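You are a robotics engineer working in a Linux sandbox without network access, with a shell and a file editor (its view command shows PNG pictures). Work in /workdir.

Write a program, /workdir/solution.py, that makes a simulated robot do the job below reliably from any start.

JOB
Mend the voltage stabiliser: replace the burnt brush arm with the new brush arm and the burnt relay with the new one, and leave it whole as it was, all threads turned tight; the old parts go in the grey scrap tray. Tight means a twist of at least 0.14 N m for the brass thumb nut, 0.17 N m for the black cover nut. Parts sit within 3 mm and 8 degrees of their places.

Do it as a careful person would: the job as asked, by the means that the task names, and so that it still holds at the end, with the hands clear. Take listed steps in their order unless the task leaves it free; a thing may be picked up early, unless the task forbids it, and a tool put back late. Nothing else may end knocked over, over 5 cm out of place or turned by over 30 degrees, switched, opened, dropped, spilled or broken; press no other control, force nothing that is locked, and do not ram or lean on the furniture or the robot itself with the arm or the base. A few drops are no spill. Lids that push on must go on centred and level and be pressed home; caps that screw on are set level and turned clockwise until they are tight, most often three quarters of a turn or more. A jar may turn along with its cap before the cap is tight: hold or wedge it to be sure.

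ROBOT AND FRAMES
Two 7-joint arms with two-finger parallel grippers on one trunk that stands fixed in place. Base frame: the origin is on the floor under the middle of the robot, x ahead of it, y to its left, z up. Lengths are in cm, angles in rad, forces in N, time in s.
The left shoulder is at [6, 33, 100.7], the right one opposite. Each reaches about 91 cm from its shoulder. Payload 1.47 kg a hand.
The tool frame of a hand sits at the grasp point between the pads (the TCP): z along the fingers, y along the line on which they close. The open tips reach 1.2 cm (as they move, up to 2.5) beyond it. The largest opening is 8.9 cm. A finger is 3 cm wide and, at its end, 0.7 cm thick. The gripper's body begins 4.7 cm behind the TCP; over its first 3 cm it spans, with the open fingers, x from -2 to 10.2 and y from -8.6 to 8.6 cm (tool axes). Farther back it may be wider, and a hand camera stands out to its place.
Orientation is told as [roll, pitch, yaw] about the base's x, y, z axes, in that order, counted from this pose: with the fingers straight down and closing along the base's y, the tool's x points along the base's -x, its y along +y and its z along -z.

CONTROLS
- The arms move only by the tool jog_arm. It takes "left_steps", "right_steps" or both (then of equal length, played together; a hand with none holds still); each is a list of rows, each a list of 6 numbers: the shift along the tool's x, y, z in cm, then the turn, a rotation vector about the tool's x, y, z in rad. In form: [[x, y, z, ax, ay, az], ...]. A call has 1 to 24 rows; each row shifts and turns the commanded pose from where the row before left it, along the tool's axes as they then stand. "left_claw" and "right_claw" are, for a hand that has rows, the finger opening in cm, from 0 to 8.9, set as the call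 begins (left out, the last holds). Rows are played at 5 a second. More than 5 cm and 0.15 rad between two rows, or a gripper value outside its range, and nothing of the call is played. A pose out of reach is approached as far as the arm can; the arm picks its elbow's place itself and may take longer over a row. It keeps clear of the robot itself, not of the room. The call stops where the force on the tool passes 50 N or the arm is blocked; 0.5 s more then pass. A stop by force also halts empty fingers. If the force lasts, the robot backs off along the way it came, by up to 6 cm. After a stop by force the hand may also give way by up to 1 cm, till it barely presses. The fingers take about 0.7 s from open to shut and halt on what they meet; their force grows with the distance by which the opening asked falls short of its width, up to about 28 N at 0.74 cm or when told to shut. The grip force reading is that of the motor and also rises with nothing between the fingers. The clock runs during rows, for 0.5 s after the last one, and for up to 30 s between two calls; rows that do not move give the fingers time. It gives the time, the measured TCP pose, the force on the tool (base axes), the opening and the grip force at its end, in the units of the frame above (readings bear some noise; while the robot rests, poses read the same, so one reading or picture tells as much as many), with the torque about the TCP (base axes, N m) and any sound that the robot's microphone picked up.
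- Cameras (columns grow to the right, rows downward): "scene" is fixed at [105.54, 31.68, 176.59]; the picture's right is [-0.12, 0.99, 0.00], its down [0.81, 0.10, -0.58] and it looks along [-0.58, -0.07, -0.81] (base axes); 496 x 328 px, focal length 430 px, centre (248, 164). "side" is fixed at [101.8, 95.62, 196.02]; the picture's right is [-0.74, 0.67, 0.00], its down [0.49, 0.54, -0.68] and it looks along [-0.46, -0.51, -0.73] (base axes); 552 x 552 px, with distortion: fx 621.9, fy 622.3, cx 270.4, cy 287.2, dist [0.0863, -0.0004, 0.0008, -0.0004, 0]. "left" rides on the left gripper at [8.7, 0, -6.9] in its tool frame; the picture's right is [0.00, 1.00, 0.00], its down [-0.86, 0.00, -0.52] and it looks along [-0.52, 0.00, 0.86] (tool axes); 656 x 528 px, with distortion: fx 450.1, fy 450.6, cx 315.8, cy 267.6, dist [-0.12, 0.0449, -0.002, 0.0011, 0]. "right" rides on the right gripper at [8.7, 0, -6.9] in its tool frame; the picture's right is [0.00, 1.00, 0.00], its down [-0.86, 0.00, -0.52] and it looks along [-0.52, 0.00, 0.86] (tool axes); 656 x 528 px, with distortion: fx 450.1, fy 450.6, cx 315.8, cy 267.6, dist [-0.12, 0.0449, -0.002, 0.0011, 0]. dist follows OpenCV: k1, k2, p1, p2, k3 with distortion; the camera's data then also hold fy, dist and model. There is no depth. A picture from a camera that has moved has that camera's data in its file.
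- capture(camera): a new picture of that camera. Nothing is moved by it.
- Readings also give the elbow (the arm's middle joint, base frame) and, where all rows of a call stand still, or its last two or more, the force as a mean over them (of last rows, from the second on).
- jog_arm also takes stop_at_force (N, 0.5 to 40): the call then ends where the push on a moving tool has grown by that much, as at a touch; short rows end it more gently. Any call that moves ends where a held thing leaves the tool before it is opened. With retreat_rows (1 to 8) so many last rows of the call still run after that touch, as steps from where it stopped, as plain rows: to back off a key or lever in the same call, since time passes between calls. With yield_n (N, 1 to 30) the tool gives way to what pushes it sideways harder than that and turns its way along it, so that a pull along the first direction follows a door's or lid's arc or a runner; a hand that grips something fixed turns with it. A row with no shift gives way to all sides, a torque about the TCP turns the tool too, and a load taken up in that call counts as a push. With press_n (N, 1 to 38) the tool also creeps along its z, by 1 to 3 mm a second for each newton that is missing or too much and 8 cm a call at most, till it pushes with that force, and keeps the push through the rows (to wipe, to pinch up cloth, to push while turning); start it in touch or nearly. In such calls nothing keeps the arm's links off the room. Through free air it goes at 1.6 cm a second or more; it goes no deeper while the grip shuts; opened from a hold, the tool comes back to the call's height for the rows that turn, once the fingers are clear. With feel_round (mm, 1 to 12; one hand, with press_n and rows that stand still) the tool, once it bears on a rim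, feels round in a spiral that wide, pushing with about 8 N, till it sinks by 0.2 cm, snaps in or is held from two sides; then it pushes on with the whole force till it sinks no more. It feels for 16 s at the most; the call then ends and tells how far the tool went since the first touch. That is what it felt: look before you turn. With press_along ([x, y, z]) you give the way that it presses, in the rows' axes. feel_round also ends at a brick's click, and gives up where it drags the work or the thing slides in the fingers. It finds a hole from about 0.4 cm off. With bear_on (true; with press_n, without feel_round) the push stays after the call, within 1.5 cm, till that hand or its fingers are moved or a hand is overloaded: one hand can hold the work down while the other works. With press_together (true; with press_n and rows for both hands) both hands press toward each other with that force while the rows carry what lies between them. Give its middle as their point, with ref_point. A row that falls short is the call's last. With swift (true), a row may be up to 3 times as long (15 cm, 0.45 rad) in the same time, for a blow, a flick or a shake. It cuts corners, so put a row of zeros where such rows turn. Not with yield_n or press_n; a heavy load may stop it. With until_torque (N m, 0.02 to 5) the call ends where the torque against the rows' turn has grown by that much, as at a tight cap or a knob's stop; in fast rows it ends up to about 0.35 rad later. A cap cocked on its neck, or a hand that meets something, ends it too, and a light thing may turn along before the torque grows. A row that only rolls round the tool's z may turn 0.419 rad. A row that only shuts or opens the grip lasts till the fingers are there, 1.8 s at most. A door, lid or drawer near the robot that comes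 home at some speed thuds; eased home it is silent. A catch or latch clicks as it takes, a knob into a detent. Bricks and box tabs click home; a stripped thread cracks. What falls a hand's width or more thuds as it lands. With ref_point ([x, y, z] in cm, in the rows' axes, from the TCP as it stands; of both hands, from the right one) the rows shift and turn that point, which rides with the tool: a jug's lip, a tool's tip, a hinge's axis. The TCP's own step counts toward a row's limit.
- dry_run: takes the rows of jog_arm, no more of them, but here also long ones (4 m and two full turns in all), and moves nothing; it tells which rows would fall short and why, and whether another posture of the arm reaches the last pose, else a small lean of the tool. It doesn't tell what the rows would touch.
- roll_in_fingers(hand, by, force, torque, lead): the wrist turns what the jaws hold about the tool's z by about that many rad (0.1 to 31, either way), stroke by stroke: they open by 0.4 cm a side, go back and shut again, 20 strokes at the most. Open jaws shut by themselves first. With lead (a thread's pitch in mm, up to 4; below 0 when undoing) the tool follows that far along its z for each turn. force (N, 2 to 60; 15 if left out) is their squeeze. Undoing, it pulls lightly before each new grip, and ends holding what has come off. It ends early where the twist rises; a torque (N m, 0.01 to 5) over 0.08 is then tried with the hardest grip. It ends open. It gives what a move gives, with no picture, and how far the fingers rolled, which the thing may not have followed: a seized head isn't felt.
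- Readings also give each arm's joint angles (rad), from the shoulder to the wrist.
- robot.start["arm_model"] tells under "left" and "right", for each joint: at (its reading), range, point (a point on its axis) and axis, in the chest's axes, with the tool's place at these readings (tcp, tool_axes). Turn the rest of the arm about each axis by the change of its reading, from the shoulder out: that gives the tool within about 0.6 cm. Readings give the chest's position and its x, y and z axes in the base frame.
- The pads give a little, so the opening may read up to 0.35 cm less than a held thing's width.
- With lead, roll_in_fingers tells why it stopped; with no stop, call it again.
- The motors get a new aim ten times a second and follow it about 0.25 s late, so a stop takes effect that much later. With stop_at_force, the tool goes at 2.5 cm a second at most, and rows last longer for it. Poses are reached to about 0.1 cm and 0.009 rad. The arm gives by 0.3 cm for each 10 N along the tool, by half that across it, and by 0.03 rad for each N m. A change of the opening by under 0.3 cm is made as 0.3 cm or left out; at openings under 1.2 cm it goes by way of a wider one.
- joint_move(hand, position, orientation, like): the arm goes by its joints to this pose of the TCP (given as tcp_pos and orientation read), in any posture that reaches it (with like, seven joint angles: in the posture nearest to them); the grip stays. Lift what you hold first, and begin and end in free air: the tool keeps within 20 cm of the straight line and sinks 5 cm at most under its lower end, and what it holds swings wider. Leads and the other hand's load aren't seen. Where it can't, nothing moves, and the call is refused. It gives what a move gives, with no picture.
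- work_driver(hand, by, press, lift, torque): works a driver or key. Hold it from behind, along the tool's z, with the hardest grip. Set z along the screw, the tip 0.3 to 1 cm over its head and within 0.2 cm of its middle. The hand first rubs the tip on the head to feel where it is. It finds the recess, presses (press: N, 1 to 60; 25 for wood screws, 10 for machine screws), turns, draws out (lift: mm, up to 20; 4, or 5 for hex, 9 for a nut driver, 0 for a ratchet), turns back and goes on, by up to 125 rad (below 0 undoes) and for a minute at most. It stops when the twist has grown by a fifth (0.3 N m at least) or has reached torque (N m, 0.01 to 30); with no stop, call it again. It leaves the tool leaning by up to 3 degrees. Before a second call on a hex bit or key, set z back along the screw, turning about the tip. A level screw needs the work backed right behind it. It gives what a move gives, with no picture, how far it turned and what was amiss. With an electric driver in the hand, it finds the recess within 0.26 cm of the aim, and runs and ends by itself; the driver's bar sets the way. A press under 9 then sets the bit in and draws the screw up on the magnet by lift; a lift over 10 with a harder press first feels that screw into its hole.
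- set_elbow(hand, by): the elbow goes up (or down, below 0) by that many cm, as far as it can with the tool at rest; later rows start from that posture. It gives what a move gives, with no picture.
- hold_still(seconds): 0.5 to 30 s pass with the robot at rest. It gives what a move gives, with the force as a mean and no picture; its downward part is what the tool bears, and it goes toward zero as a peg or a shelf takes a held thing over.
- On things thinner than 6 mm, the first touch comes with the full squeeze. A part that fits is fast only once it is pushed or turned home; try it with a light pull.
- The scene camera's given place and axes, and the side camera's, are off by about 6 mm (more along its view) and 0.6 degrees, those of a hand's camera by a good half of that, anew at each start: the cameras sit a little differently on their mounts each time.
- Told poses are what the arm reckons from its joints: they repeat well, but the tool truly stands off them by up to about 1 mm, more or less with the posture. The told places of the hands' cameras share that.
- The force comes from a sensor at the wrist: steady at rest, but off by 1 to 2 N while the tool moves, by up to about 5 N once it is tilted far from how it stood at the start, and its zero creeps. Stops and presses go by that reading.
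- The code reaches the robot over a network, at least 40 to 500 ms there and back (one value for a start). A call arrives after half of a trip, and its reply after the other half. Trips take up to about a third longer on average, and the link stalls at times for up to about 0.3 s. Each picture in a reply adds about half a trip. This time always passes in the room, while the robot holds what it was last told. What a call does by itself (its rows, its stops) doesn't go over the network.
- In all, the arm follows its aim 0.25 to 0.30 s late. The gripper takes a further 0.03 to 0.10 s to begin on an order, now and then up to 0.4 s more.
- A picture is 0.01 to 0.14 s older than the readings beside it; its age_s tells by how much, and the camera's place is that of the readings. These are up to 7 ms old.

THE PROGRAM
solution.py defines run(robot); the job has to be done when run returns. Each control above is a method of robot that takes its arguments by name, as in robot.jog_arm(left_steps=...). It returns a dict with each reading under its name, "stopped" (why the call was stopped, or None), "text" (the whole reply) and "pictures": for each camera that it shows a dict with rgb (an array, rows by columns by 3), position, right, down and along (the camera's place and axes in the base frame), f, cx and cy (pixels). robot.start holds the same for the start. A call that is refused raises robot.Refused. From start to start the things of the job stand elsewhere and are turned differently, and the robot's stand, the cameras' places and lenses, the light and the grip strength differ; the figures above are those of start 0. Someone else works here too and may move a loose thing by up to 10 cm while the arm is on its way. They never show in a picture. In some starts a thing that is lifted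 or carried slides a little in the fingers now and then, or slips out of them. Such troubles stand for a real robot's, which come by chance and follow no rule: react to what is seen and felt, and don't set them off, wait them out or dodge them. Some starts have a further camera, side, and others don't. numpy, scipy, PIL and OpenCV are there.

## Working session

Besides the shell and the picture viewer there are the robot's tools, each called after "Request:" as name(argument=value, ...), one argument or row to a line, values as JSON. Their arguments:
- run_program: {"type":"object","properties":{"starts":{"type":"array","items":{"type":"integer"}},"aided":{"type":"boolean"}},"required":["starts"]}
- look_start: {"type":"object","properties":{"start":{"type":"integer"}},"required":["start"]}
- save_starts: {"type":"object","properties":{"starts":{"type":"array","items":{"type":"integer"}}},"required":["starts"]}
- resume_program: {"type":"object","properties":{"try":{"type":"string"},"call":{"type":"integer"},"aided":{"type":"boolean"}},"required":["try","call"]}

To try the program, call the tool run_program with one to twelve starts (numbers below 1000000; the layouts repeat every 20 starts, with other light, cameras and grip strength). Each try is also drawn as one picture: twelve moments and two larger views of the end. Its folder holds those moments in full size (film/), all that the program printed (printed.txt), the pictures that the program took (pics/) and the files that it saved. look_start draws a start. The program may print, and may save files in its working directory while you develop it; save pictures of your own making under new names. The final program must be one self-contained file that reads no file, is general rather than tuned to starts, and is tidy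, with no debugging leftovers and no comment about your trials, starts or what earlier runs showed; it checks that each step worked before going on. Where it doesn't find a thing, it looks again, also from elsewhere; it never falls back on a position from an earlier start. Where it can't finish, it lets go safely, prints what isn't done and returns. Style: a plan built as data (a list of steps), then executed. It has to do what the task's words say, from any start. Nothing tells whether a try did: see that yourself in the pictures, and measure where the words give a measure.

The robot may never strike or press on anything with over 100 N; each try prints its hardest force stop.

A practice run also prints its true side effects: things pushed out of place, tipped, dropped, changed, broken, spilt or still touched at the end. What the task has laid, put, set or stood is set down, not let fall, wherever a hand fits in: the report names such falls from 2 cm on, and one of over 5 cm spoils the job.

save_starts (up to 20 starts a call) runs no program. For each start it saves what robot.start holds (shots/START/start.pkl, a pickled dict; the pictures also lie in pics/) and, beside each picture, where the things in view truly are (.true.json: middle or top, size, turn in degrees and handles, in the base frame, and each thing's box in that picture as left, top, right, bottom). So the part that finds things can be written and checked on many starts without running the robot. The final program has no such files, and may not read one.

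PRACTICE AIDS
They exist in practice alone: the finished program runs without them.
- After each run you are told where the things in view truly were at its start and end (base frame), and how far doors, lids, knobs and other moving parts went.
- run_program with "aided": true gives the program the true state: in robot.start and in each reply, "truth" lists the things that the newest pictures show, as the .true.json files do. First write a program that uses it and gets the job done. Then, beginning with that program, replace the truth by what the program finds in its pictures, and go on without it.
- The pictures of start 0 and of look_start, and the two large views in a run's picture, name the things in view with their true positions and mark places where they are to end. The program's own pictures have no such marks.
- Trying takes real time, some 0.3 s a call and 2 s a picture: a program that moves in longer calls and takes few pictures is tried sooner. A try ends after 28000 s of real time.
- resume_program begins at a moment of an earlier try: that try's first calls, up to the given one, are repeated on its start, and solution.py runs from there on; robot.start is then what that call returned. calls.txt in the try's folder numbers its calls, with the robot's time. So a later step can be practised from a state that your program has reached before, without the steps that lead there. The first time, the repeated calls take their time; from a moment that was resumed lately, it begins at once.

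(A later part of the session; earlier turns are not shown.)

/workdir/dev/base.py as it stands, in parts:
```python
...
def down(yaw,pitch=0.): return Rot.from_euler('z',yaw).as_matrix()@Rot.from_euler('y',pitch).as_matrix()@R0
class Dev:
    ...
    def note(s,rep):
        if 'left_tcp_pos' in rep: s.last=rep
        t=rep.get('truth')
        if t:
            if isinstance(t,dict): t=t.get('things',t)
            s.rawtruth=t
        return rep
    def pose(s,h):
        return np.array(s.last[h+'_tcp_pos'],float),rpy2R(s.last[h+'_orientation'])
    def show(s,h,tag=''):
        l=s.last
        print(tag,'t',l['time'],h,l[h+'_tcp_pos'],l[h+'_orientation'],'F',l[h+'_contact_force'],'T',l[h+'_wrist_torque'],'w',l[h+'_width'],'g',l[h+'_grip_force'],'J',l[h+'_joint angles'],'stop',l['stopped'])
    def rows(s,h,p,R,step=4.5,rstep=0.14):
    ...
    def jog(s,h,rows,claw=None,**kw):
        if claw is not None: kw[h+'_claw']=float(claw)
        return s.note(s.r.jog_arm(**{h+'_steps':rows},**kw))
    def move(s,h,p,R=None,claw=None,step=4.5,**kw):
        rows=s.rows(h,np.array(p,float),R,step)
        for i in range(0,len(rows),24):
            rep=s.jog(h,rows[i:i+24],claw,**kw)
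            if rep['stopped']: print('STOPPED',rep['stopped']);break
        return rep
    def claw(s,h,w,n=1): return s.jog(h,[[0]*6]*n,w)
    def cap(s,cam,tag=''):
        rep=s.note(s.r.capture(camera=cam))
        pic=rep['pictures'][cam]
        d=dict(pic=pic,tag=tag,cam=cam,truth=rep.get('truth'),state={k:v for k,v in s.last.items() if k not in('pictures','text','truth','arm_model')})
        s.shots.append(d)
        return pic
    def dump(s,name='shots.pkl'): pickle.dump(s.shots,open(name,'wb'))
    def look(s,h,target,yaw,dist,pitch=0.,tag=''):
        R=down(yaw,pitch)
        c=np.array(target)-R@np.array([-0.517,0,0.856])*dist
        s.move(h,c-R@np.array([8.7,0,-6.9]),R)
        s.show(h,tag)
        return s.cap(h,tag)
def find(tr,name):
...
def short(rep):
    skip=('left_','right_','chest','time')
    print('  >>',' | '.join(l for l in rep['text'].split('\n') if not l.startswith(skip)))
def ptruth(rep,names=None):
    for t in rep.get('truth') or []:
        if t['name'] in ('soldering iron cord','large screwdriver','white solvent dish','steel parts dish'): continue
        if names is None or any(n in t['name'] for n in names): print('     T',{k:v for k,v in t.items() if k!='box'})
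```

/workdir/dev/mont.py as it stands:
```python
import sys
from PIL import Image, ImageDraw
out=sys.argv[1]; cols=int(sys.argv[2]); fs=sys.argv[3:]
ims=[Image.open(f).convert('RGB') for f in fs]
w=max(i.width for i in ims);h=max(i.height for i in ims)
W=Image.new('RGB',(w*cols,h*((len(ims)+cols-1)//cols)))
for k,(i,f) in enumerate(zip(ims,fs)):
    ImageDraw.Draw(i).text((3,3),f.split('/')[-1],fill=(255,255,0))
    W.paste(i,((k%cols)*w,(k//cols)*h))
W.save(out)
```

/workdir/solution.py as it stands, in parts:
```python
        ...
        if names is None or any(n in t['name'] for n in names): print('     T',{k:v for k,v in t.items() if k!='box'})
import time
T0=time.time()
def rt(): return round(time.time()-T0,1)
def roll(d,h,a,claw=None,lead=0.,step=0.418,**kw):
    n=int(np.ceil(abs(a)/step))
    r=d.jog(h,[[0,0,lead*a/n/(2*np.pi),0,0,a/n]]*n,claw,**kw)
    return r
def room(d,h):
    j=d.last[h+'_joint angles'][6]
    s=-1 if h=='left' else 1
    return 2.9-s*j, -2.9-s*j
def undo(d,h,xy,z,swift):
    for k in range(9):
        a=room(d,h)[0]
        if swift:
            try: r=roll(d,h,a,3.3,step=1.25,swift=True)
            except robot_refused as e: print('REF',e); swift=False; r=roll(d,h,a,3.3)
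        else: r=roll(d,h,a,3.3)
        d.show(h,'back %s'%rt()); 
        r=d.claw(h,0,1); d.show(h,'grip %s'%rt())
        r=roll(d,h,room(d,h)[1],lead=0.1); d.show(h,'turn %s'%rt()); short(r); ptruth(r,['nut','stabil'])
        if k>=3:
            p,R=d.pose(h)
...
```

Request:
run_program(
  starts=[0],
  aided=true,
)

```text
start 0: the program ran to its end; ended at 265 s after 123 calls; force stops 0; side effects: none; picture: runs/005_start0/film.png
truly, at the start (base frame, cm): voltage stabiliser middle [60.1, 28.0, 81.1], turned -65.0 degrees; new brush arm middle [63.4, 2.1, 77.6], turned -81.0 degrees; red steel cover middle [60.1, 28.0, 82.4], turned -65.0 degrees; new relay middle [69.3, 3.2, 78.9], turned -81.0 degrees; black cover nut middle [66.7, 23.3, 85.8], turned -65.0 degrees; black cover nut middle [53.5, 32.6, 85.8], turned -65.0 degrees; scrap top [64.7, -14.5, 76.4], turned -77.0 degrees; green spares tray middle [66.3, 2.7, 76.8], turned -81.0 degrees; grey scrap tray middle [64.7, -14.5, 77.4], turned -77.0 degrees
truly, at the end (base frame, cm): voltage stabiliser middle [60.1, 28.0, 81.1], turned -65.0 degrees; new brush arm middle [63.4, 2.1, 77.6], turned -81.0 degrees; red steel cover middle [60.0, 62.1, 81.6], turned -90.0 degrees; new relay middle [69.3, 3.2, 78.9], turned -81.0 degrees; brass thumb nut middle [59.4, 30.5, 83.3], turned -65.0 degrees; black cover nut middle [58.0, 45.0, 76.8], turned 23.0 degrees; black cover nut middle [52.0, 45.0, 76.8], turned -142.0 degrees; burnt brush arm middle [60.0, 29.1, 81.8], turned -65.0 degrees; burnt relay middle [61.4, 23.3, 80.6], turned -65.0 degrees; scrap top [64.7, -14.5, 76.4], turned -77.0 degrees; soldering iron cord middle [87.1, 38.5, 76.7]; green spares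 tray middle [66.3, 2.7, 76.8], turned -81.0 degrees; large screwdriver middle [96.0, 43.5, 77.1], turned -15.0 degrees; grey scrap tray middle [64.7, -14.5, 77.4], turned -77.0 degrees
truly, parts that move: iron temperature wheel turns from -125 (shut) to 125 (open) degrees: 25 at the start, 25 to 25 on the way, 25 at the end; tweezer leaf turns from 0 (shut) to 3 (open) degrees: 3.2 at the start, 3.2 to 3.2 on the way, 3.2 at the end; nipper handle turns from 0 (shut) to 30 (open) degrees: 29.8 at the start, 29.8 to 29.8 on the way, 29.8 at the end
.1, 28.0, 81.1], 'size': [16.4, 12.0, 10.2], 'yaw': -65.0, 'tilt': 0, 'foot_top_z': [76.0, 86.2]}
     T {'name': 'new brush arm', 'centre': [63.4, 2.1, 77.6], 'size': [4.9, 1.6, 1.6], 'yaw': -81.0, 'tilt': 0, 'foot_top_z': [76.8, 78.4]}
     T {'name': 'red steel cover', 'centre': [60.0, 62.1, 81.6], 'size': [17.1, 12.2, 11.2], 'yaw': -90.0, 'tilt': 0, 'foot_top_z': [76.0, 87.2]}
     T {'name': 'new relay', 'centre': [69.3, 3.2, 78.9], 'size': [2.8, 2.1, 4.1], 'yaw': -81.0, 'tilt': 0, 'foot_top_z': [76.9, 81.0]}
     T {'name': 'brass thumb nut', 'centre': [59.4, 30.5, 83.3], 'size': [2.2, 2.1, 1.5], 'yaw': -65.0, 'tilt': 0, 'foot_top_z': [82.6, 84.1]}
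     T {'name': 'black cover nut', 'centre': [58.0, 45.0, 76.8], 'size': [2.4, 2.3, 1.6], 'yaw': 23.0, 'tilt': 0, 'foot_top_z': [76.0, 77.6]}
     T {'name': 'black cover nut', 'centre': [52.0, 45.0, 76.8], 'size': [2.4, 2.3, 1.6], 'yaw': -142.0, 'tilt': 0, 'foot_top_z': [76.0, 77.6]}
     T {'name': 'burnt brush arm', 'centre': [60.0, 29.1, 81.8], 'size': [4.9, 1.6, 1.6], 'yaw': -65.0, 'tilt': 0, 'foot_top_z': [81.0, 82.6]}
     T {'name': 'burnt relay', 'centre': [61.4, 23.3, 80.6], 'size': [2.8, 2.1, 4.1], 'yaw': -65.0, 'tilt': 0, 'foot_top_z': [78.5, 82.6]}
     T {'name': 'scrap', 'top': [64.7, -14.5, 76.4], 'size': [12.4, 10.4], 'yaw': -77.0}
     T {'name': 'green spares tray', 'centre': [66.3, 2.7, 76.8], 'size': [11.0, 14.0, 1.6], 'yaw': -81.0, 'tilt': 0, 'foot_top_z': [76.0, 77.6]}
     T {'name': 'grey scrap tray', 'centre': [64.7, -14.5, 77.4], 'size': [13.0, 11.0, 2.8], 'yaw': -77.0, 'tilt': 0, 'foot_top_z': [76.0, 78.8]}
S t 251.5 left [60.56, 28.06, 96.09] [-0.004, 0.298, 0.237] F [-0.7, -0.4, 0.0] T [0.05, -0.1, 0.0] w 8.89 g 0.1 J [0.723, 0.812, -1.122, 1.265, 0.693, 1.777, 3.058] stop None
S t 254.0 left [58.48, 27.72, 92.27] [0.002, 0.0, 0.234] F [-0.2, 0.4, -0.3] T [-0.05, -0.03, 0.01] w 8.89 g 0.1 J [1.196, 0.658, -1.34, 1.841, 0.684, 1.216, 3.011] stop None
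S t 257.0 left [57.84, 29.37, 93.92] [0.0, 0.002, -0.567] F [-0.4, 0.1, -0.6] T [-0.01, -0.06, 0.01] w 8.89 g 0.1 J [1.143, 0.478, -1.248, 1.864, 0.494, 1.164, 2.297] stop None
S t 260.5 left [60.65, 30.58, 93.89] [0.0, 0.002, -1.766] F [-0.3, 0.1, -0.1] T [-0.03, -0.05, 0.01] w 8.89 g 0.0 J [0.853, 0.438, -0.953, 1.754, 0.386, 1.15, 1.159] stop None
S t 263.5 left [62.47, 29.23, 94.06] [-0.002, 0.003, -2.697] F [-0.6, 0.3, -0.3] T [-0.06, -0.09, 0.01] w 8.89 g 0.0 J [0.705, 0.445, -0.77, 1.669, 0.33, 1.162, 0.295] stop None
348.9
```

```bash
cd /workdir/runs/005_start0; cut -c1-200 printed.txt | sed 's/ J \[[^]]*, \([-0-9.]*\)\]/ J7 \1/' | grep -v "'size': \[16" | head -150
```

```text
at nut 5.1 t 7.0 left [53.52, 32.7, 87.83] [-0.003, 0.0, -0.602] F [0.0, 0.3, -0.1] T [-0.04, -0.01, 0.0] w 3.28 g 0.0 J7 2.798 stop None
back 7.9 t 10.7 left [53.5, 32.66, 87.84] [0.0, -0.004, -0.017] F [0.7, 0.6, 0.2] T [-0.08, 0.09, 0.0] w 3.28 g 0.1 J7 -2.356 stop None
grip 10.2 t 12.2 left [53.49, 32.71, 87.84] [0.0, -0.002, -0.012] F [-0.3, 1.1, 0.3] T [0.07, -0.04, -0.1] w 2.37 g 28.1 J7 -2.353 stop None
turn 19.8 t 16.1 left [53.49, 32.69, 87.87] [0.005, -0.002, -1.042] F [2.7, -0.7, -0.1] T [-0.07, 0.04, 0.02] w 2.31 g 28.2 J7 2.424 stop None
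  >> left joints allow a turn about the tool's z of: [5.934, -0.698]
     T {'name': 'black cover nut', 'centre': [66.7, 23.3, 85.8], 'size': [2.4, 2.3, 1.6], 'yaw': -65.0, 'tilt': 0, 'foot_top_z': [85.0, 86.6]}
     T {'name': 'black cover nut', 'centre': [53.5, 32.6, 85.9], 'size': [2.4, 2.3, 1.6], 'yaw': -127.0, 'tilt': 0, 'foot_top_z': [85.1, 86.7]}
open 22.0 t 17.5 left [53.51, 32.7, 88.01] [0.005, -0.002, -1.045] F [0.1, 0.3, -0.3] T [-0.05, 0.01, -0.01] w 3.33 g 0.1 J7 2.421 stop None
back 24.8 t 21.2 left [53.43, 32.63, 87.95] [-0.001, -0.004, -0.084] F [-0.1, 0.5, -0.3] T [-0.06, -0.02, 0.0] w 3.33 g 0.0 J7 -2.417 stop None
grip 26.8 t 22.6 left [53.46, 32.69, 87.95] [0.002, -0.002, -0.077] F [0.3, 3.1, 0.3] T [-0.02, 0.03, 0.01] w 2.39 g 28.4 J7 -2.412 stop None
turn 35.5 t 26.2 left [53.49, 32.73, 88.03] [0.003, -0.001, -1.049] F [1.3, 2.6, 0.1] T [-0.05, 0.04, -0.02] w 2.39 g 27.8 J7 2.421 stop None
  >> left joints allow a turn about the tool's z of: [5.934, -0.698]
     T {'name': 'black cover nut', 'centre': [66.7, 23.3, 85.8], 'size': [2.4, 2.3, 1.6], 'yaw': -65.0, 'tilt': 0, 'foot_top_z': [85.0, 86.6]}
     T {'name': 'black cover nut', 'centre': [53.5, 32.6, 85.9], 'size': [2.4, 2.3, 1.6], 'yaw': 177.0, 'tilt': 0, 'foot_top_z': [85.1, 86.7]}
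open 37.7 t 27.6 left [53.51, 32.6, 88.04] [0.002, 0.0, -1.049] F [0.0, 0.3, -0.1] T [-0.04, 0.0, -0.01] w 3.28 g 0.0 J7 2.424 stop None
back 40.6 t 31.2 left [53.5, 32.68, 88.1] [0.002, -0.003, -0.098] F [0.1, 0.1, 0.3] T [-0.01, 0.01, 0.0] w 3.28 g 0.1 J7 -2.431 stop None
grip 42.8 t 32.6 left [53.49, 32.7, 88.07] [0.004, -0.004, -0.094] F [-0.2, 0.5, 0.3] T [0.0, 0.0, -0.02] w 2.31 g 28.1 J7 -2.426 stop None
turn 52.3 t 36.1 left [53.51, 32.73, 88.14] [0.003, 0.0, -1.049] F [-0.4, 1.9, -0.2] T [0.02, -0.02, 0.02] w 2.29 g 27.2 J7 2.428 stop None
  >> left joints allow a turn about the tool's z of: [5.934, -0.698]
     T {'name': 'black cover nut', 'centre': [66.7, 23.3, 85.8], 'size': [2.4, 2.3, 1.6], 'yaw': -65.0, 'tilt': 0, 'foot_top_z': [85.0, 86.6]}
     T {'name': 'black cover nut', 'centre': [53.5, 32.6, 86.0], 'size': [2.4, 2.3, 1.6], 'yaw': 122.0, 'tilt': 0, 'foot_top_z': [85.2, 86.8]}
open 54.6 t 37.5 left [53.51, 32.59, 88.26] [0.005, 0.0, -1.049] F [0.1, 0.3, -0.2] T [-0.04, 0.01, -0.01] w 3.33 g 0.1 J7 2.429 stop None
back 57.6 t 41.4 left [53.5, 32.57, 88.25] [-0.002, -0.005, -0.103] F [0.2, 0.2, 0.0] T [-0.04, 0.03, 0.0] w 3.33 g 0.1 J7 -2.433 stop None
grip 59.6 t 42.9 left [53.48, 32.68, 88.23] [0.0, -0.005, -0.098] F [-0.2, 1.2, 0.1] T [0.0, -0.03, 0.0] w 2.39 g 28.0 J7 -2.429 stop None
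turn 67.4 t 46.5 left [53.48, 32.72, 88.3] [0.002, 0.0, -1.044] F [0.2, 2.9, 1.0] T [-0.06, 0.03, 0.0] w 2.39 g 27.9 J7 2.438 stop None
  >> left joints allow a turn about the tool's z of: [5.934, -0.698]
     T {'name': 'black cover nut', 'centre': [66.7, 23.3, 85.8], 'size': [2.4, 2.3, 1.6], 'yaw': -65.0, 'tilt': 0, 'foot_top_z': [85.0, 86.6]}
     T {'name': 'black cover nut', 'centre': [53.5, 32.6, 86.1], 'size': [2.4, 2.3, 1.6], 'yaw': 67.0, 'tilt': 0, 'foot_top_z': [85.3, 86.9]}
pull 70.3 t 48.1 left [53.48, 32.72, 88.3] [0.002, 0.0, -1.046] F [2.2, 2.6, -3.1] T [-0.01, -0.05, 0.02] w 2.39 g 28.0 J7 2.435 stop None
open 74.4 t 50.7 left [53.52, 32.6, 88.3] [0.002, 0.0, -1.054] F [-0.2, 0.1, 0.0] T [-0.01, -0.03, -0.01] w 3.28 g 0.1 J7 2.431 stop None
back 77.1 t 54.4 left [53.51, 32.66, 88.39] [0.003, -0.003, -0.103] F [0.2, 0.0, -0.2] T [0.0, 0.04, 0.0] w 3.28 g 0.1 J7 -2.433 stop None
grip 79.0 t 55.8 left [53.45, 32.68, 88.35] [0.005, -0.003, -0.099] F [0.2, 2.2, 0.2] T [-0.07, -0.03, -0.02] w 2.29 g 28.2 J7 -2.428 stop None
turn 87.1 t 59.5 left [53.47, 32.75, 88.43] [0.002, 0.0, -1.053] F [1.4, 2.7, -0.9] T [-0.02, -0.03, -0.03] w 2.29 g 28.0 J7 2.436 stop None
  >> left joints allow a turn about the tool's z of: [5.934, -0.698]
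     T {'name': 'black cover nut', 'centre': [66.7, 23.3, 85.8], 'size': [2.4, 2.3, 1.6], 'yaw': -65.0, 'tilt': 0, 'foot_top_z': [85.0, 86.6]}
     T {'name': 'black cover nut', 'centre': [53.5, 32.6, 86.1], 'size': [2.4, 2.3, 1.6], 'yaw': 12.0, 'tilt': 0, 'foot_top_z': [85.3, 86.9]}
pull 89.8 t 61.1 left [53.47, 32.75, 88.43] [0.002, 0.0, -1.051] F [2.6, 2.3, -3.9] T [-0.04, -0.06, -0.02] w 2.29 g 28.0 J7 2.436 stop None
open 93.6 t 63.6 left [53.5, 32.63, 88.4] [0.002, 0.0, -1.059] F [-0.1, 0.0, 0.1] T [0.0, -0.01, -0.01] w 3.33 g 0.0 J7 2.433 stop None
back 96.0 t 67.2 left [53.5, 32.63, 88.46] [0.0, -0.002, -0.105] F [0.0, 0.5, -0.3] T [-0.07, -0.01, 0.0] w 3.33 g 0.1 J7 -2.435 stop None
grip 97.7 t 68.5 left [53.5, 32.68, 88.44] [0.003, 0.0, -0.101] F [0.1, 1.9, 0.1] T [0.0, -0.01, 0.0] w 2.39 g 28.5 J7 -2.431 stop None
turn 104.9 t 72.1 left [53.5, 32.7, 88.54] [0.005, 0.0, -1.054] F [1.7, 1.8, 0.0] T [-0.03, 0.0, -0.02] w 2.39 g 27.9 J7 2.445 stop None
  >> left joints allow a turn about the tool's z of: [5.934, -0.698]
     T {'name': 'black cover nut', 'centre': [66.7, 23.3, 85.8], 'size': [2.4, 2.3, 1.6], 'yaw': -65.0, 'tilt': 0, 'foot_top_z': [85.0, 86.6]}
     T {'name': 'black cover nut', 'centre': [53.5, 32.6, 86.2], 'size': [2.4, 2.3, 1.6], 'yaw': -43.0, 'tilt': 0, 'foot_top_z': [85.4, 87.0]}
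pull 107.5 t 73.6 left [53.5, 32.7, 88.54] [0.005, 0.002, -1.054] F [2.6, 1.8, -3.6] T [-0.02, -0.06, 0.01] w 2.39 g 27.7 J7 2.445 stop None
open 111.3 t 76.2 left [53.51, 32.61, 88.65] [0.005, 0.002, -1.054] F [0.0, 0.5, 0.0] T [-0.07, 0.0, 0.0] w 3.28 g 0.1 J7 2.447 stop None
back 114.0 t 79.9 left [53.49, 32.65, 88.63] [0.002, -0.002, -0.12] F [0.0, -0.1, -0.3] T [0.01, 0.0, -0.01] w 3.28 g 0.1 J7 -2.449 stop None
grip 115.8 t 81.2 left [53.5, 32.67, 88.65] [0.002, -0.002, -0.12] F [0.1, 2.2, -0.3] T [0.0, 0.0, -0.01] w 2.29 g 27.4 J7 -2.449 stop None
turn 124.0 t 84.8 left [53.48, 32.71, 88.7] [0.004, 0.0, -1.047] F [0.7, 2.7, 1.1] T [-0.07, 0.02, 0.0] w 2.29 g 28.3 J7 2.457 stop None
  >> left joints allow a turn about the tool's z of: [5.934, -0.698]
     T {'name': 'black cover nut', 'centre': [66.7, 23.3, 85.8], 'size': [2.4, 2.3, 1.6], 'yaw': -65.0, 'tilt': 0, 'foot_top_z': [85.0, 86.6]}
     T {'name': 'black cover nut', 'centre': [53.5, 32.6, 86.3], 'size': [2.4, 2.3, 1.6], 'yaw': -96.0, 'tilt': 0, 'foot_top_z': [85.5, 87.1]}
pull 126.8 t 86.4 left [53.48, 32.71, 88.71] [0.003, 0.0, -1.049] F [2.5, 2.6, -3.8] T [-0.03, -0.06, 0.02] w 2.29 g 28.3 J7 2.454 stop None
open 130.6 t 88.9 left [53.5, 32.59, 88.7] [0.003, 0.0, -1.049] F [0.0, 0.4, -0.3] T [-0.05, 0.0, 0.0] w 3.33 g 0.1 J7 2.456 stop None
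back 133.0 t 92.5 left [53.5, 32.64, 88.79] [0.007, -0.004, -0.131] F [0.1, 0.3, 0.2] T [-0.04, 0.01, 0.0] w 3.33 g 0.1 J7 -2.454 stop None
grip 134.7 t 93.9 left [53.49, 32.68, 88.76] [0.007, -0.002, -0.126] F [0.2, 1.1, 0.3] T [-0.02, 0.02, 0.0] w 2.39 g 27.8 J7 -2.45 stop None
turn 141.8 t 97.5 left [53.49, 32.7, 88.77] [0.007, 0.005, -1.06] F [0.4, 0.7, -0.1] T [-0.09, 0.05, 0.0] w 2.39 g 27.8 J7 2.457 stop None
  >> left joints allow a turn about the tool's z of: [5.934, -0.698]
     T {'name': 'black cover nut', 'centre': [66.7, 23.3, 85.8], 'size': [2.4, 2.3, 1.6], 'yaw': -65.0, 'tilt': 0, 'foot_top_z': [85.0, 86.6]}
     T {'name': 'black cover nut', 'centre': [53.5, 32.6, 86.3], 'size': [2.4, 2.3, 1.6], 'yaw': -149.0, 'tilt': 0, 'foot_top_z': [85.5, 87.1]}
pull 144.6 t 99.0 left [53.47, 32.66, 89.06] [0.007, 0.005, -1.065] F [0.0, 0.3, -0.6] T [-0.04, 0.0, -0.01] w 2.39 g 27.8 J7 2.45 stop None
STOPPED stopped in row 5 (left hand): the force on the tool changed by as much as was asked; the commanded pose now lies on the row's line, as far along as the tool got
put 152.9 t 105.4 left [51.99, 45.05, 79.29] [0.003, 0.0, -1.06] F [0.2, 0.1, -0.1] T [-0.01, 0.02, 0.0] w 2.37 g 27.6 J7 2.358 stop stopped in row 5 (left ha
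     T {'name': 'black cover nut', 'centre': [66.7, 23.3, 85.8], 'size': [2.4, 2.3, 1.6], 'yaw': -65.0, 'tilt': 0, 'foot_top_z': [85.0, 86.6]}
     T {'name': 'black cover nut', 'centre': [52.0, 45.0, 76.8], 'size': [2.4, 2.3, 1.6], 'yaw': -142.0, 'tilt': 0, 'foot_top_z': [76.0, 77.6]}
at nut 161.0 t 116.4 left [66.64, 23.18, 87.76] [0.004, 0.0, -1.061] F [0.2, 0.7, 0.0] T [-0.11, 0.03, 0.0] w 3.28 g 0.0 J7 2.634 stop None
REF row 1 steps farther than a row can; nothing moved
back 164.1 t 120.6 left [66.7, 23.25, 87.76] [0.0, -0.002, -0.314] F [-0.1, 0.3, -0.3] T [-0.04, -0.02, 0.0] w 3.28 g 0.0 J7 -2.702 stop None
grip 166.0 t 122.1 left [66.73, 23.31, 87.78] [0.002, -0.002, -0.309] F [-0.4, 1.8, 0.2] T [-0.08, -0.09, 0.02] w 2.37 g 27.6 J7 -2.698 stop None
turn 174.6 t 125.9 left [66.7, 23.27, 87.84] [-0.002, 0.0, -0.996] F [0.8, 1.6, -0.3] T [-0.04, -0.03, 0.02] w 2.37 g 27.5 J7 2.697 stop None
  >> left joints allow a turn about the tool's z of: [5.934, -0.524]
     T {'name': 'black cover nut', 'centre': [66.7, 23.3, 85.9], 'size': [2.4, 2.3, 1.6], 'yaw': -104.0, 'tilt': 0, 'foot_top_z': [85.1, 86.7]}
     T {'name': 'black cover nut', 'centre': [52.0, 45.0, 76.8], 'size': [2.4, 2.3, 1.6], 'yaw': -142.0, 'tilt': 0, 'foot_top_z': [76.0, 77.6]}
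open 176.4 t 127.3 left [66.69, 23.27, 87.95] [-0.002, 0.0, -0.998] F [0.2, 0.2, -0.1] T [-0.03, 0.03, 0.0] w 3.28 g 0.0 J7 2.695 stop None
back 179.3 t 131.1 left [66.69, 23.14, 87.97] [-0.002, 0.0, -0.312] F [0.1, 0.2, -0.6] T [-0.04, 0.01, 0.0] w 3.28 g 0.0 J7 -2.702 stop None
grip 181.1 t 132.4 left [66.71, 23.3, 87.96] [0.002, 0.002, -0.307] F [0.7, 2.7, 0.4] T [-0.01, -0.02, 0.02] w 2.39 g 27.7 J7 -2.698 stop None
turn 189.7 t 136.2 left [66.66, 23.3, 88.06] [0.0, 0.0, -0.99] F [-1.6, 3.6, 1.8] T [0.07, -0.09, -0.01] w 2.39 g 28.0 J7 2.707 stop None
  >> left joints allow a turn about the tool's z of: [5.934, -0.524]
     T {'name': 'black cover nut', 'centre': [66.7, 23.3, 85.9], 'size': [2.4, 2.3, 1.6], 'yaw': -144.0, 'tilt': 0, 'foot_top_z': [85.1, 86.7]}
     T {'name': 'black cover nut', 'centre': [52.0, 45.0, 76.8], 'size': [2.4, 2.3, 1.6], 'yaw': -142.0, 'tilt': 0, 'foot_top_z': [76.0, 77.6]}
open 191.6 t 137.6 left [66.7, 23.16, 88.05] [0.0, 0.0, -0.99] F [-0.1, 0.3, -0.5] T [-0.05, -0.02, 0.0] w 3.28 g 0.1 J7 2.709 stop None
back 194.2 t 141.3 left [66.67, 23.19, 88.14] [-0.002, 0.0, -0.323] F [-0.2, 0.3, -0.2] T [-0.05, -0.04, 0.0] w 3.28 g 0.2 J7 -2.712 stop None
grip 196.3 t 142.8 left [66.68, 23.32, 88.12] [0.0, 0.002, -0.318] F [0.9, 2.8, 0.3] T [-0.02, -0.02, 0.02] w 2.39 g 27.4 J7 -2.709 stop None
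turn 204.3 t 146.6 left [66.68, 23.33, 88.21] [0.0, 0.0, -0.984] F [-1.1, 2.8, 0.7] T [0.02, -0.05, -0.03] w 2.39 g 27.7 J7 2.716 stop None
  >> left joints allow a turn about the tool's z of: [5.934, -0.524]
     T {'name': 'black cover nut', 'centre': [66.7, 23.3, 86.0], 'size': [2.4, 2.3, 1.6], 'yaw': 178.0, 'tilt': 0, 'foot_top_z': [85.2, 86.8]}
     T {'name': 'black cover nut', 'centre': [52.0, 45.0, 76.8], 'size': [2.4, 2.3, 1.6], 'yaw': -142.0, 'tilt': 0, 'foot_top_z': [76.0, 77.6]}
open 206.3 t 148.0 left [66.68, 23.17, 88.2] [0.0, 0.0, -0.993] F [-0.2, 0.4, -0.2] T [-0.06, -0.04, 0.0] w 3.28 g 0.0 J7 2.709 stop None
back 209.1 t 151.9 left [66.7, 23.26, 88.14] [0.003, 0.004, -0.327] F [-0.1, -0.1, -0.9] T [0.0, -0.02, 0.0] w 3.28 g 0.0 J7 -2.716 stop None
grip 210.8 t 153.3 left [66.71, 23.27, 88.21] [0.007, 0.003, -0.323] F [0.3, 1.3, 0.1] T [-0.05, -0.04, 0.0] w 2.39 g 27.8 J7 -2.714 stop None
turn 219.2 t 157.0 left [66.7, 23.28, 88.28] [0.004, 0.0, -0.986] F [1.4, 1.2, -1.8] T [-0.07, -0.04, -0.02] w 2.39 g 28.2 J7 2.717 stop None
  >> left joints allow a turn about the tool's z of: [5.934, -0.524]
     T {'name': 'black cover nut', 'centre': [66.7, 23.3, 86.1], 'size': [2.4, 2.3, 1.6], 'yaw': 140.0, 'tilt': 0, 'foot_top_z': [85.3, 86.9]}
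     T {'name': 'black cover nut', 'centre': [52.0, 45.0, 76.8], 'size': [2.4, 2.3, 1.6], 'yaw': -142.0, 'tilt': 0, 'foot_top_z': [76.0, 77.6]}
pull 222.1 t 158.6 left [66.7, 23.28, 88.28] [0.002, 0.0, -0.988] F [0.7, 0.3, -5.1] T [-0.09, -0.03, 0.02] w 2.39 g 27.5 J7 2.716 stop None
open 225.8 t 161.2 left [66.69, 23.25, 88.33] [0.002, 0.0, -0.988] F [0.2, 0.1, -0.2] T [-0.03, 0.03, 0.0] w 3.28 g 0.1 J7 2.716 stop None
back 228.5 t 165.0 left [66.68, 23.23, 88.36] [-0.002, -0.002, -0.325] F [-0.2, 0.4, -0.1] T [-0.06, -0.04, 0.0] w 3.28 g 0.0 J7 -2.712 stop None
grip 230.3 t 166.3 left [66.69, 23.32, 88.34] [0.0, 0.0, -0.319] F [-1.3, 3.0, 0.3] T [-0.07, -0.06, 0.0] w 2.39 g 27.7 J7 -2.709 stop None
turn 238.4 t 170.2 left [66.69, 23.29, 88.45] [0.0, 0.005, -0.988] F [-0.2, 3.3, -0.2] T [-0.08, 0.16, -0.01] w 2.39 g 28.2 J7 2.719 stop None
  >> left joints allow a turn about the tool's z of: [5.934, -0.524]
     T {'name': 'black cover nut', 'centre': [66.7, 23.3, 86.2], 'size': [2.4, 2.3, 1.6], 'yaw': 101.0, 'tilt': 0, 'foot_top_z': [85.4, 87.0]}
     T {'name': 'black cover nut', 'centre': [52.0, 45.0, 76.8], 'size': [2.4, 2.3, 1.6], 'yaw': -142.0, 'tilt': 0, 'foot_top_z': [76.0, 77.6]}
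pull 241.2 t 171.8 left [66.68, 23.29, 88.45] [0.002, 0.005, -0.988] F [1.4, 2.5, -2.8] T [-0.06, 0.07, 0.01] w 2.39 g 27.6 J7 2.721 stop None
open 245.1 t 174.5 left [66.69, 23.2, 88.54] [0.002, 0.004, -0.995] F [0.2, -0.1, -0.2] T [0.01, 0.02, 0.0] w 3.28 g 0.1 J7 2.714 stop None
back 247.9 t 178.2 left [66.67, 23.22, 88.47] [0.002, 0.0, -0.332] F [-0.3, 0.1, -0.6] T [-0.02, -0.05, 0.01] w 3.28 g 0.0 J7 -2.719 stop None
grip 249.7 t 179.6 left [66.7, 23.29, 88.46] [0.002, 0.0, -0.328] F [0.3, 2.0, 0.4] T [0.0, -0.07, 0.0] w 2.37 g 27.9 J7 -2.716 stop None
turn 257.6 t 183.5 left [66.69, 23.25, 88.55] [0.0, 0.003, -0.993] F [0.7, 2.4, -0.4] T [-0.02, -0.06, -0.02] w 2.37 g 28.0 J7 2.716 stop None
  >> left joints allow a turn about the tool's z of: [5.934, -0.524]
     T {'name': 'black cover nut', 'centre': [66.7, 23.3, 86.2], 'size': [2.4, 2.3, 1.6], 'yaw': 62.0, 'tilt': 0, 'foot_top_z': [85.4, 87.0]}
     T {'name': 'black cover nut', 'centre': [52.0, 45.0, 76.8], 'size': [2.4, 2.3, 1.6], 'yaw': -142.0, 'tilt': 0, 'foot_top_z': [76.0, 77.6]}
pull 260.6 t 185.1 left [66.69, 23.24, 88.55] [0.004, 0.005, -0.995] F [-0.9, 2.8, -5.5] T [0.06, -0.17, 0.03] w 2.37 g 27.7 J7 2.716 stop None
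open 264.9 t 187.7 left [66.69, 23.26, 88.71] [0.005, 0.005, -0.995] F [-0.2, 0.0, 0.1] T [0.0, -0.04, 0.0] w 3.28 g 0.0 J7 2.714 stop None
back 268.0 t 191.7 left [66.65, 23.21, 88.63] [0.002, 0.0, -0.329] F [-0.2, 0.2, -0.3] T [-0.03, -0.03, 0.0] w 3.28 g 0.0 J7 -2.714 stop None
grip 269.7 t 193.0 left [66.68, 23.3, 88.63] [0.002, 0.0, -0.326] F [-1.2, 2.8, 0.7] T [-0.16, 0.04, 0.02] w 2.37 g 28.0 J7 -2.714 stop None
turn 278.0 t 196.8 left [66.66, 23.26, 88.78] [0.0, 0.002, -0.993] F [0.1, 0.8, -0.4] T [0.02, -0.04, 0.0] w 2.37 g 27.6 J7 2.719 stop None
  >> left joints allow a turn about the tool's z of: [5.934, -0.524]
     T {'name': 'black cover nut', 'centre': [66.7, 23.2, 86.4], 'size': [2.4, 2.3, 1.6], 'yaw': 24.0, 'tilt': 0, 'foot_top_z': [85.6, 87.2]}
     T {'name': 'black cover nut', 'centre': [52.0, 45.0, 76.8], 'size': [2.4, 2.3, 1.6], 'yaw': -142.0, 'tilt': 0, 'foot_top_z': [76.0, 77.6]}
pull 280.8 t 198.3 left [66.68, 23.25, 88.94] [-0.002, 0.002, -0.996] F [-0.2, 0.1, -0.6] T [-0.02, -0.03, 0.0] w 2.37 g 28.0 J7 2.714 stop None
STOPPED stopped in row 6 (left hand): the force on the tool changed by as much as was asked; the commanded pose now lies on the row's line, as far along as the tool got
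put 291.9 t 207.0 left [58.02, 45.01, 79.22] [0.002, 0.002, -0.996] F [-0.3, -0.1, 0.1] T [0.01, -0.05, 0.01] w 2.37 g 28.3 J7 2.459 stop stopped in row 6 
     T {'name': 'black cover nut', 'centre': [58.0, 45.0, 76.8], 'size': [2.4, 2.3, 1.6], 'yaw': 23.0, 'tilt': 0, 'foot_top_z': [76.0, 77.6]}
     T {'name': 'black cover nut', 'centre': [52.0, 45.0, 76.8], 'size': [2.4, 2.3, 1.6], 'yaw': -142.0, 'tilt': 0, 'foot_top_z': [76.0, 77.6]}
grip handle 303.6 t 219.6 left [60.06, 27.85, 88.95] [-0.003, -0.007, -1.139] F [0.1, 0.2, 0.0] T [-0.04, 0.12, 0.06] w 1.4 g 28.6 J7 2.539 stop None
lift t 221.7 left [60.17, 27.99, 91.9] [-0.002, -0.004, -1.138] F [0.1, -1.6, -3.1] T [-0.21, -0.11, 0.03] w 1.4 g 27.5 J7 2.519 stop None
     T {'name': 'red steel cover', 'centre': [60.1, 28.1, 85.3], 'size': [17.1, 12.2, 11.2], 'yaw': -65.0, 'tilt': 0, 'foot_top_z': [79.7, 91.0]}
     T {'name': 'black cover nut', 'centre': [58.0, 45.0, 76.8], 'size': [2.4, 2.3, 1.6], 'yaw': 23.0, 'tilt': 0, 'foot_top_z': [76.0, 77.6]}
     T {'name': 'black cover nut', 'centre': [52.0, 45.0, 76.8], 'size': [2.4, 2.3, 1.6], 'yaw': -142.0, 'tilt': 0, 'foot_top_z': [76.0, 77.6]}
lift t 223.9 left [60.11, 27.98, 94.87] [-0.002, -0.003, -1.136] F [0.8, -2.4, -4.2] T [-0.28, -0.12, -0.17] w 1.4 g 28.0 J7 2.492 stop None
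     T {'name': 'red steel cover', 'centre': [60.1, 28.0, 88.3], 'size': [17.1, 12.2, 11.2], 'yaw': -65.0, 'tilt': 0, 'foot_top_z': [82.7, 94.0]}
     T {'name': 'black cover nut', 'centre': [58.0, 45.0, 76.8], 'size': [2.4, 2.3, 1.6], 'yaw': 23.0, 'tilt': 0, 'foot_top_z': [76.0, 77.6]}
     T {'name': 'black cover nut', 'centre': [52.0, 45.0, 76.8], 'size': [2.4, 2.3, 1.6], 'yaw': -142.0, 'tilt': 0, 'foot_top_z': [76.0, 77.6]}
lift t 226.1 left [60.11, 28.04, 97.88] [0.005, 0.012, -1.125] F [-0.3, 0.0, -3.9] T [0.0, -0.05, 0.0] w 1.4 g 28.0 J7 2.492 stop None
     T {'name': 'red steel cover', 'centre': [60.1, 28.2, 91.3], 'size': [17.1, 12.2, 11.2], 'yaw': -65.0, 'tilt': 1, 'foot_top_z': [85.6, 97.1]}
     T {'name': 'black cover nut', 'centre': [58.0, 45.0, 76.8], 'size': [2.4, 2.3, 1.6], 'yaw': 23.0, 'tilt': 0, 'foot_top_z': [76.0, 77.6]}
     T {'name': 'black cover nut', 'centre': [52.0, 45.0, 76.8], 'size': [2.4, 2.3, 1.6], 'yaw': -142.0, 'tilt': 0, 'foot_top_z': [76.0, 77.6]}
lift t 228.2 left [60.09, 27.95, 100.9] [0.003, 0.002, -1.136] F [-0.2, 0.5, -3.7] T [-0.09, -0.02, 0.0] w 1.4 g 28.3 J7 2.456 stop None
     T {'name': 'red steel cover', 'centre': [60.1, 28.1, 94.4], 'size': [17.1, 12.2, 11.2], 'yaw': -65.0, 'tilt': 0, 'foot_top_z': [88.7, 100.0]}
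     T {'name': 'black cover nut', 'centre': [58.0, 45.0, 76.8], 'size': [2.4, 2.3, 1.6], 'yaw': 23.0, 'tilt': 0, 'foot_top_z': [76.0, 77.6]}
     T {'name': 'black cover nut', 'centre': [52.0, 45.0, 76.8], 'size': [2.4, 2.3, 1.6], 'yaw': -142.0, 'tilt': 0, 'foot_top_z': [76.0, 77.6]}
hold t 229.6 left [60.09, 27.97, 100.87] [0.003, 0.002, -1.136] F [-0.2, 0.5, -3.8] T [-0.08, -0.02, 0.0] w 1.4 g 27.9 J7 2.456 stop None
STOPPED stopped in row 8 (left hand): the force on the tool changed by as much as was asked; the commanded pose now lies on the row's line, as far along as the tool got
cover down 326.1 t 237.0 left [60.0, 62.02, 88.16] [0.002, -0.003, -1.571] F [0.1, 0.1, -2.3] T [0.03, 0.08, 0.01] w 1.4 g 27.9 J7 1.538 stop stopped in row
     T {'name': 'new brush arm', 'centre': [63.4, 2.1, 77.6], 'size': [4.9, 1.6, 1.6], 'yaw': -81.0, 'tilt': 0, 'foot_top_z': [76.8, 78.4]}
     T {'name': 'red steel cover', 'centre': [60.0, 62.1, 81.6], 'size': [17.1, 12.2, 11.2], 'yaw': -90.0, 'tilt': 0, 'foot_top_z': [76.0, 87.2]}
     T {'name': 'new relay', 'centre': [69.3, 3.2, 78.9], 'size': [2.8, 2.1, 4.1], 'yaw': -81.0, 'tilt': 0, 'foot_top_z': [76.9, 81.0]}
     T {'name': 'black cover nut', 'centre': [58.0, 45.0, 76.8], 'size': [2.4, 2.3, 1.6], 'yaw': 23.0, 'tilt': 0, 'foot_top_z': [76.0, 77.6]}
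     T {'name': 'black cover nut', 'centre': [52.0, 45.0, 76.8], 'size': [2.4, 2.3, 1.6], 'yaw': -142.0, 'tilt': 0, 'foot_top_z': [76.0, 77.6]}
     T {'name': 'scrap', 'top': [64.7, -14.5, 76.4], 'size': [12.4, 10.4], 'yaw': -77.0}
     T {'name': 'green spares tray', 'centre': [66.3, 2.7, 76.8], 'size': [11.0, 14.0, 1.6], 'yaw': -81.0, 'tilt': 0, 'foot_top_z': [76.0, 77.6]}
```

```bash
cd /workdir/dev; P=../runs/005_start0/pics; ls $P/*png | tail -9; python3 mont.py ../pics/m.png 3 $(ls $P/*left.png | tail -6)
```

```text
../runs/005_start0/pics/131_left.png
../runs/005_start0/pics/139_left.png
../runs/005_start0/pics/143_left.png
../runs/005_start0/pics/145_left.png
../runs/005_start0/pics/147_left.png
../runs/005_start0/pics/149_left.png
../runs/005_start0/pics/151_left.png
../runs/005_start0/pics/154_left.png
../runs/005_start0/pics/155_scene.png
```

View /workdir/pics/m.png

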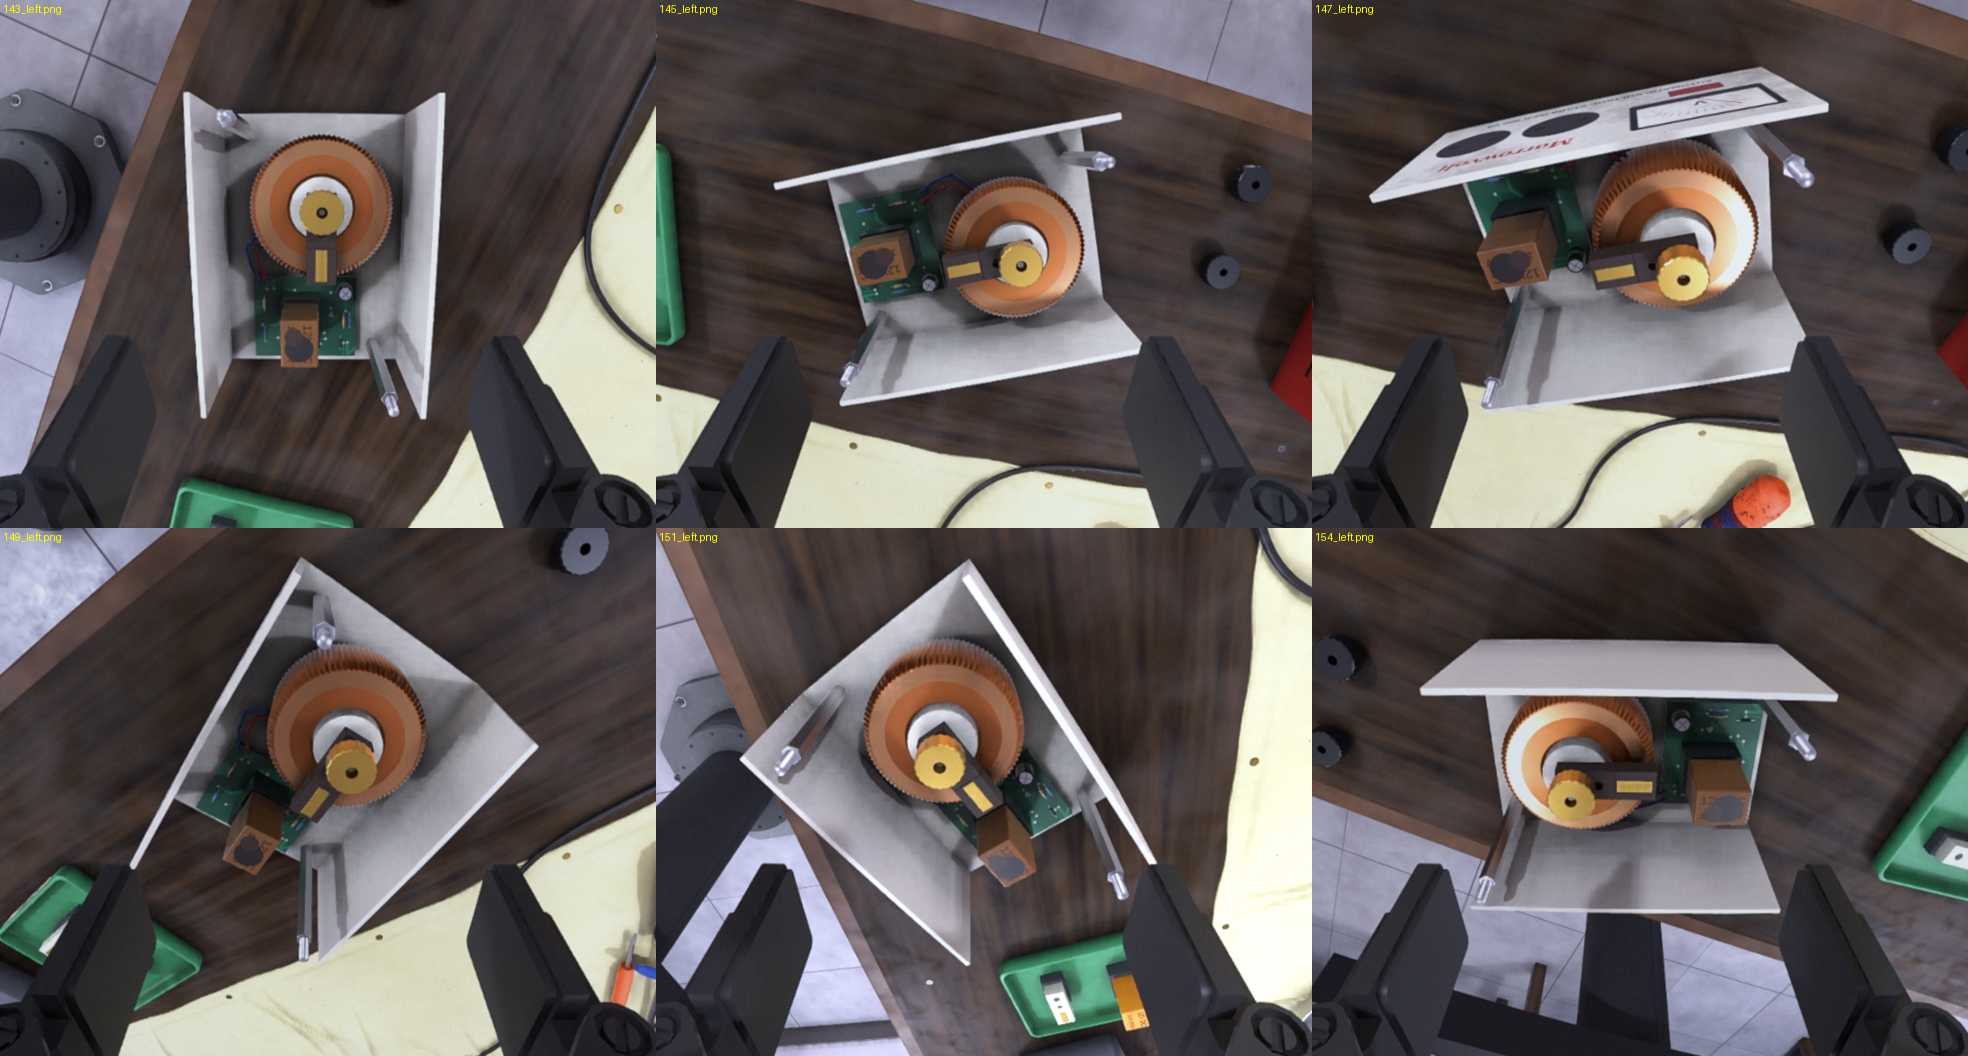

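```bash
cd /workdir/dev && python3 - <<'EOF'
import re
s=open('base.py').read()
s=s.replace("""        print(tag,'t',l['time'],h,l[h+'_tcp_pos'],l[h+'_orientation'],'F',l[h+'_contact_force'],'T',l[h+'_wrist_torque'],'w',l[h+'_width'],'g',l[h+'_grip_force'],'J',l[h+'_joint angles'],'stop',l['stopped'])""",
"""        f=lambda v:','.join(map(str,v))
        print(tag,'t',l['time'],h[0],f(l[h+'_tcp_pos']),'o',f(l[h+'_orientation']),'F',f(l[h+'_contact_force']),'T',f(l[h+'_wrist_torque']),'w',l[h+'_width'],'J7',l[h+'_joint angles'][6],(l['stopped'] or '')[:70])""")
s=s.replace("""print('     T',{k:v for k,v in t.items() if k!='box'})""","""print('     T',t['name'],t.get('centre'),t.get('yaw'),t.get('tilt'),t.get('foot_top_z'))""")
s=s.replace("""            if rep['stopped']: print('STOPPED',rep['stopped']);break""","""            if rep['stopped']: break""")
s=s.replace("""        s.show(h,tag)
        return s.cap(h,tag)""","""        if np.linalg.norm(s.pose(h)[0]-(c-R@np.array([8.7,0,-6.9])))>1: s.show(h,tag); short(s.last)
        return s.cap(h,tag)""")
s+='''
import time
T0=time.time()
def rt(): return round(time.time()-T0,1)
def roll(d,h,a,claw=None,lead=0.,step=0.418,**kw):
    n=int(np.ceil(abs(a)/step))
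    return d.jog(h,[[0,0,lead*a/n/(2*np.pi),0,0,a/n]]*n,claw,**kw)
def room(d,h):
    j=d.last[h+'_joint angles'][6]
    s=-1 if h=='left' else 1
    return 2.9-s*j, -2.9-s*j
def toyaw(d,h,yaw):
    cur=d.last[h+'_orientation'][2]
    a=-((yaw-cur+np.pi)%(2*np.pi)-np.pi)
    hi,lo=room(d,h)
    if a>hi+0.1: a-=2*np.pi
    if a<lo-0.1: a+=2*np.pi
    if abs(a)>0.02: roll(d,h,a)
def orbit(d,h,P,yaws,dist,pitch,tag):
    for y in yaws:
        toyaw(d,h,y); d.look(h,P,y,dist,pitch,tag)
'''
open('base.py','w').write(s)
EOF
cat > e5.py <<'EOF'
Y=np.radians(-65); C=np.array([60.1,28.0])
def B(u,v,z): return np.array([*(C+u*np.array([np.cos(Y),np.sin(Y)])+v*np.array([-np.sin(Y),np.cos(Y)])),z])
def undo(d,h):
    for k in range(12):
        roll(d,h,room(d,h)[0],3.1)
        d.claw(h,0,1)
        r=roll(d,h,room(d,h)[1],lead=0.1); d.show(h,'turn'); ptruth(r,['brass'])
        if k>=2:
            r=d.jog(h,[[0,0,-0.2,0,0,0],[0]*6,[0]*6]); d.show(h,'pull')
            if r[h+'_contact_force'][2]>-2: return
            r=d.jog(h,[[0,0,0.2,0,0,0]])
        r=d.claw(h,3.1,1)
def putdown(d,h,xy,z,name,w):
    p,R=d.pose(h)
    d.move(h,[p[0],p[1],95]); d.cap(h,'held '+name); d.move(h,[*xy,95]); d.move(h,[*xy,z+1.5]); d.cap(h,'held '+name)
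    r=d.move(h,[*xy,z-1],step=0.15,stop_at_force=2); d.show(h,'put '+name); ptruth(r,[name])
    d.claw(h,w,3); r=d.move(h,[*xy,90]); ptruth(r,[name])
def run(robot):
    d=Dev(robot); h='left'
    d.note(robot.hold_still(seconds=0.5))
    toyaw(d,h,Y)
    d.move(h,B(-2.56,0.4,92),down(Y),claw=3.1); d.cap(h,'above brass')
    d.move(h,B(-2.56,0.4,85.45),down(Y),stop_at_force=4); d.show(h,'at brass'); d.cap(h,'at brass')
    undo(d,h); d.cap(h,'brass off')
    putdown(d,h,[64,45],78.8,'brass',3.3)
    toyaw(d,h,Y)
    d.move(h,B(-1,0.4,92),down(Y),claw=2.8); d.cap(h,'above arm')
    d.move(h,B(-1,0.4,84.4),down(Y),stop_at_force=4); d.show(h,'at arm'); d.cap(h,'at arm')
    d.claw(h,0,2); d.show(h,'grip arm'); d.cap(h,'grip arm')
    for i in range(6):
        r=d.jog(h,[[0,0,-0.2,0,0,0]]*2,stop_at_force=30); d.show(h,'lift'); ptruth(r,['burnt brush'])
    putdown(d,h,[52,14],79.2,'burnt brush',3.0)
    d.move(h,B(4.8,-0.8,95),down(Y),claw=3.3); d.cap(h,'above relay')
    d.move(h,B(4.8,-0.8,83),down(Y),stop_at_force=4); d.show(h,'at relay'); d.cap(h,'at relay')
    d.claw(h,0,2); d.show(h,'grip relay')
    for i in range(10):
        r=d.jog(h,[[0,0,-0.1,0,0,0]]*2); d.show(h,'lift'); ptruth(r,['burnt relay','stabil'])
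    d.cap(h,'relay out')
    putdown(d,h,[54,6],80.5,'burnt relay',3.3)
    d.move(h,[54,10,95],claw=8.9)
    orbit(d,h,[53,10,77],[0,-0.8,-1.6,-2.4,-3.2],17,-0.4,'old')
    d.move(h,B(0,0,97))
    orbit(d,h,B(1,0,81),[Y-np.pi/2,Y-np.pi,Y,Y+1.3],21,0.25,'empty')
    d.look(h,B(4.8,-0.8,79),Y,17,0,'empty'); d.look(h,B(-2,0.4,82),Y,15,0,'empty')
    d.move(h,[40,45,105],down(0))
    h='right'
    G=np.array([66.3,2.7,78]); y=np.radians(9)
    d.move(h,[55,0,95])
    orbit(d,h,G,[y,y+0.8,y+1.57,y+2.4,y+3.14,y+4.71],18,0,'G')
    d.look(h,G,y+4.71,18,-0.5,'G')
    print(rt())
    d.dump()
EOF
cat base.py e5.py > ../solution.py
```

```text
(no output)
```

Request:
resume_program(
  try="runs/005_start0",
  call=123,
  aided=true,
)

```text
refused: call: 1 to 122 in that try
```

```bash
cd /workdir/runs/006_start0; cut -c1-220 printed.txt | head -90
```

```text
bash: cd: /workdir/runs/006_start0: No such file or directory
cut: printed.txt: No such file or directory
```

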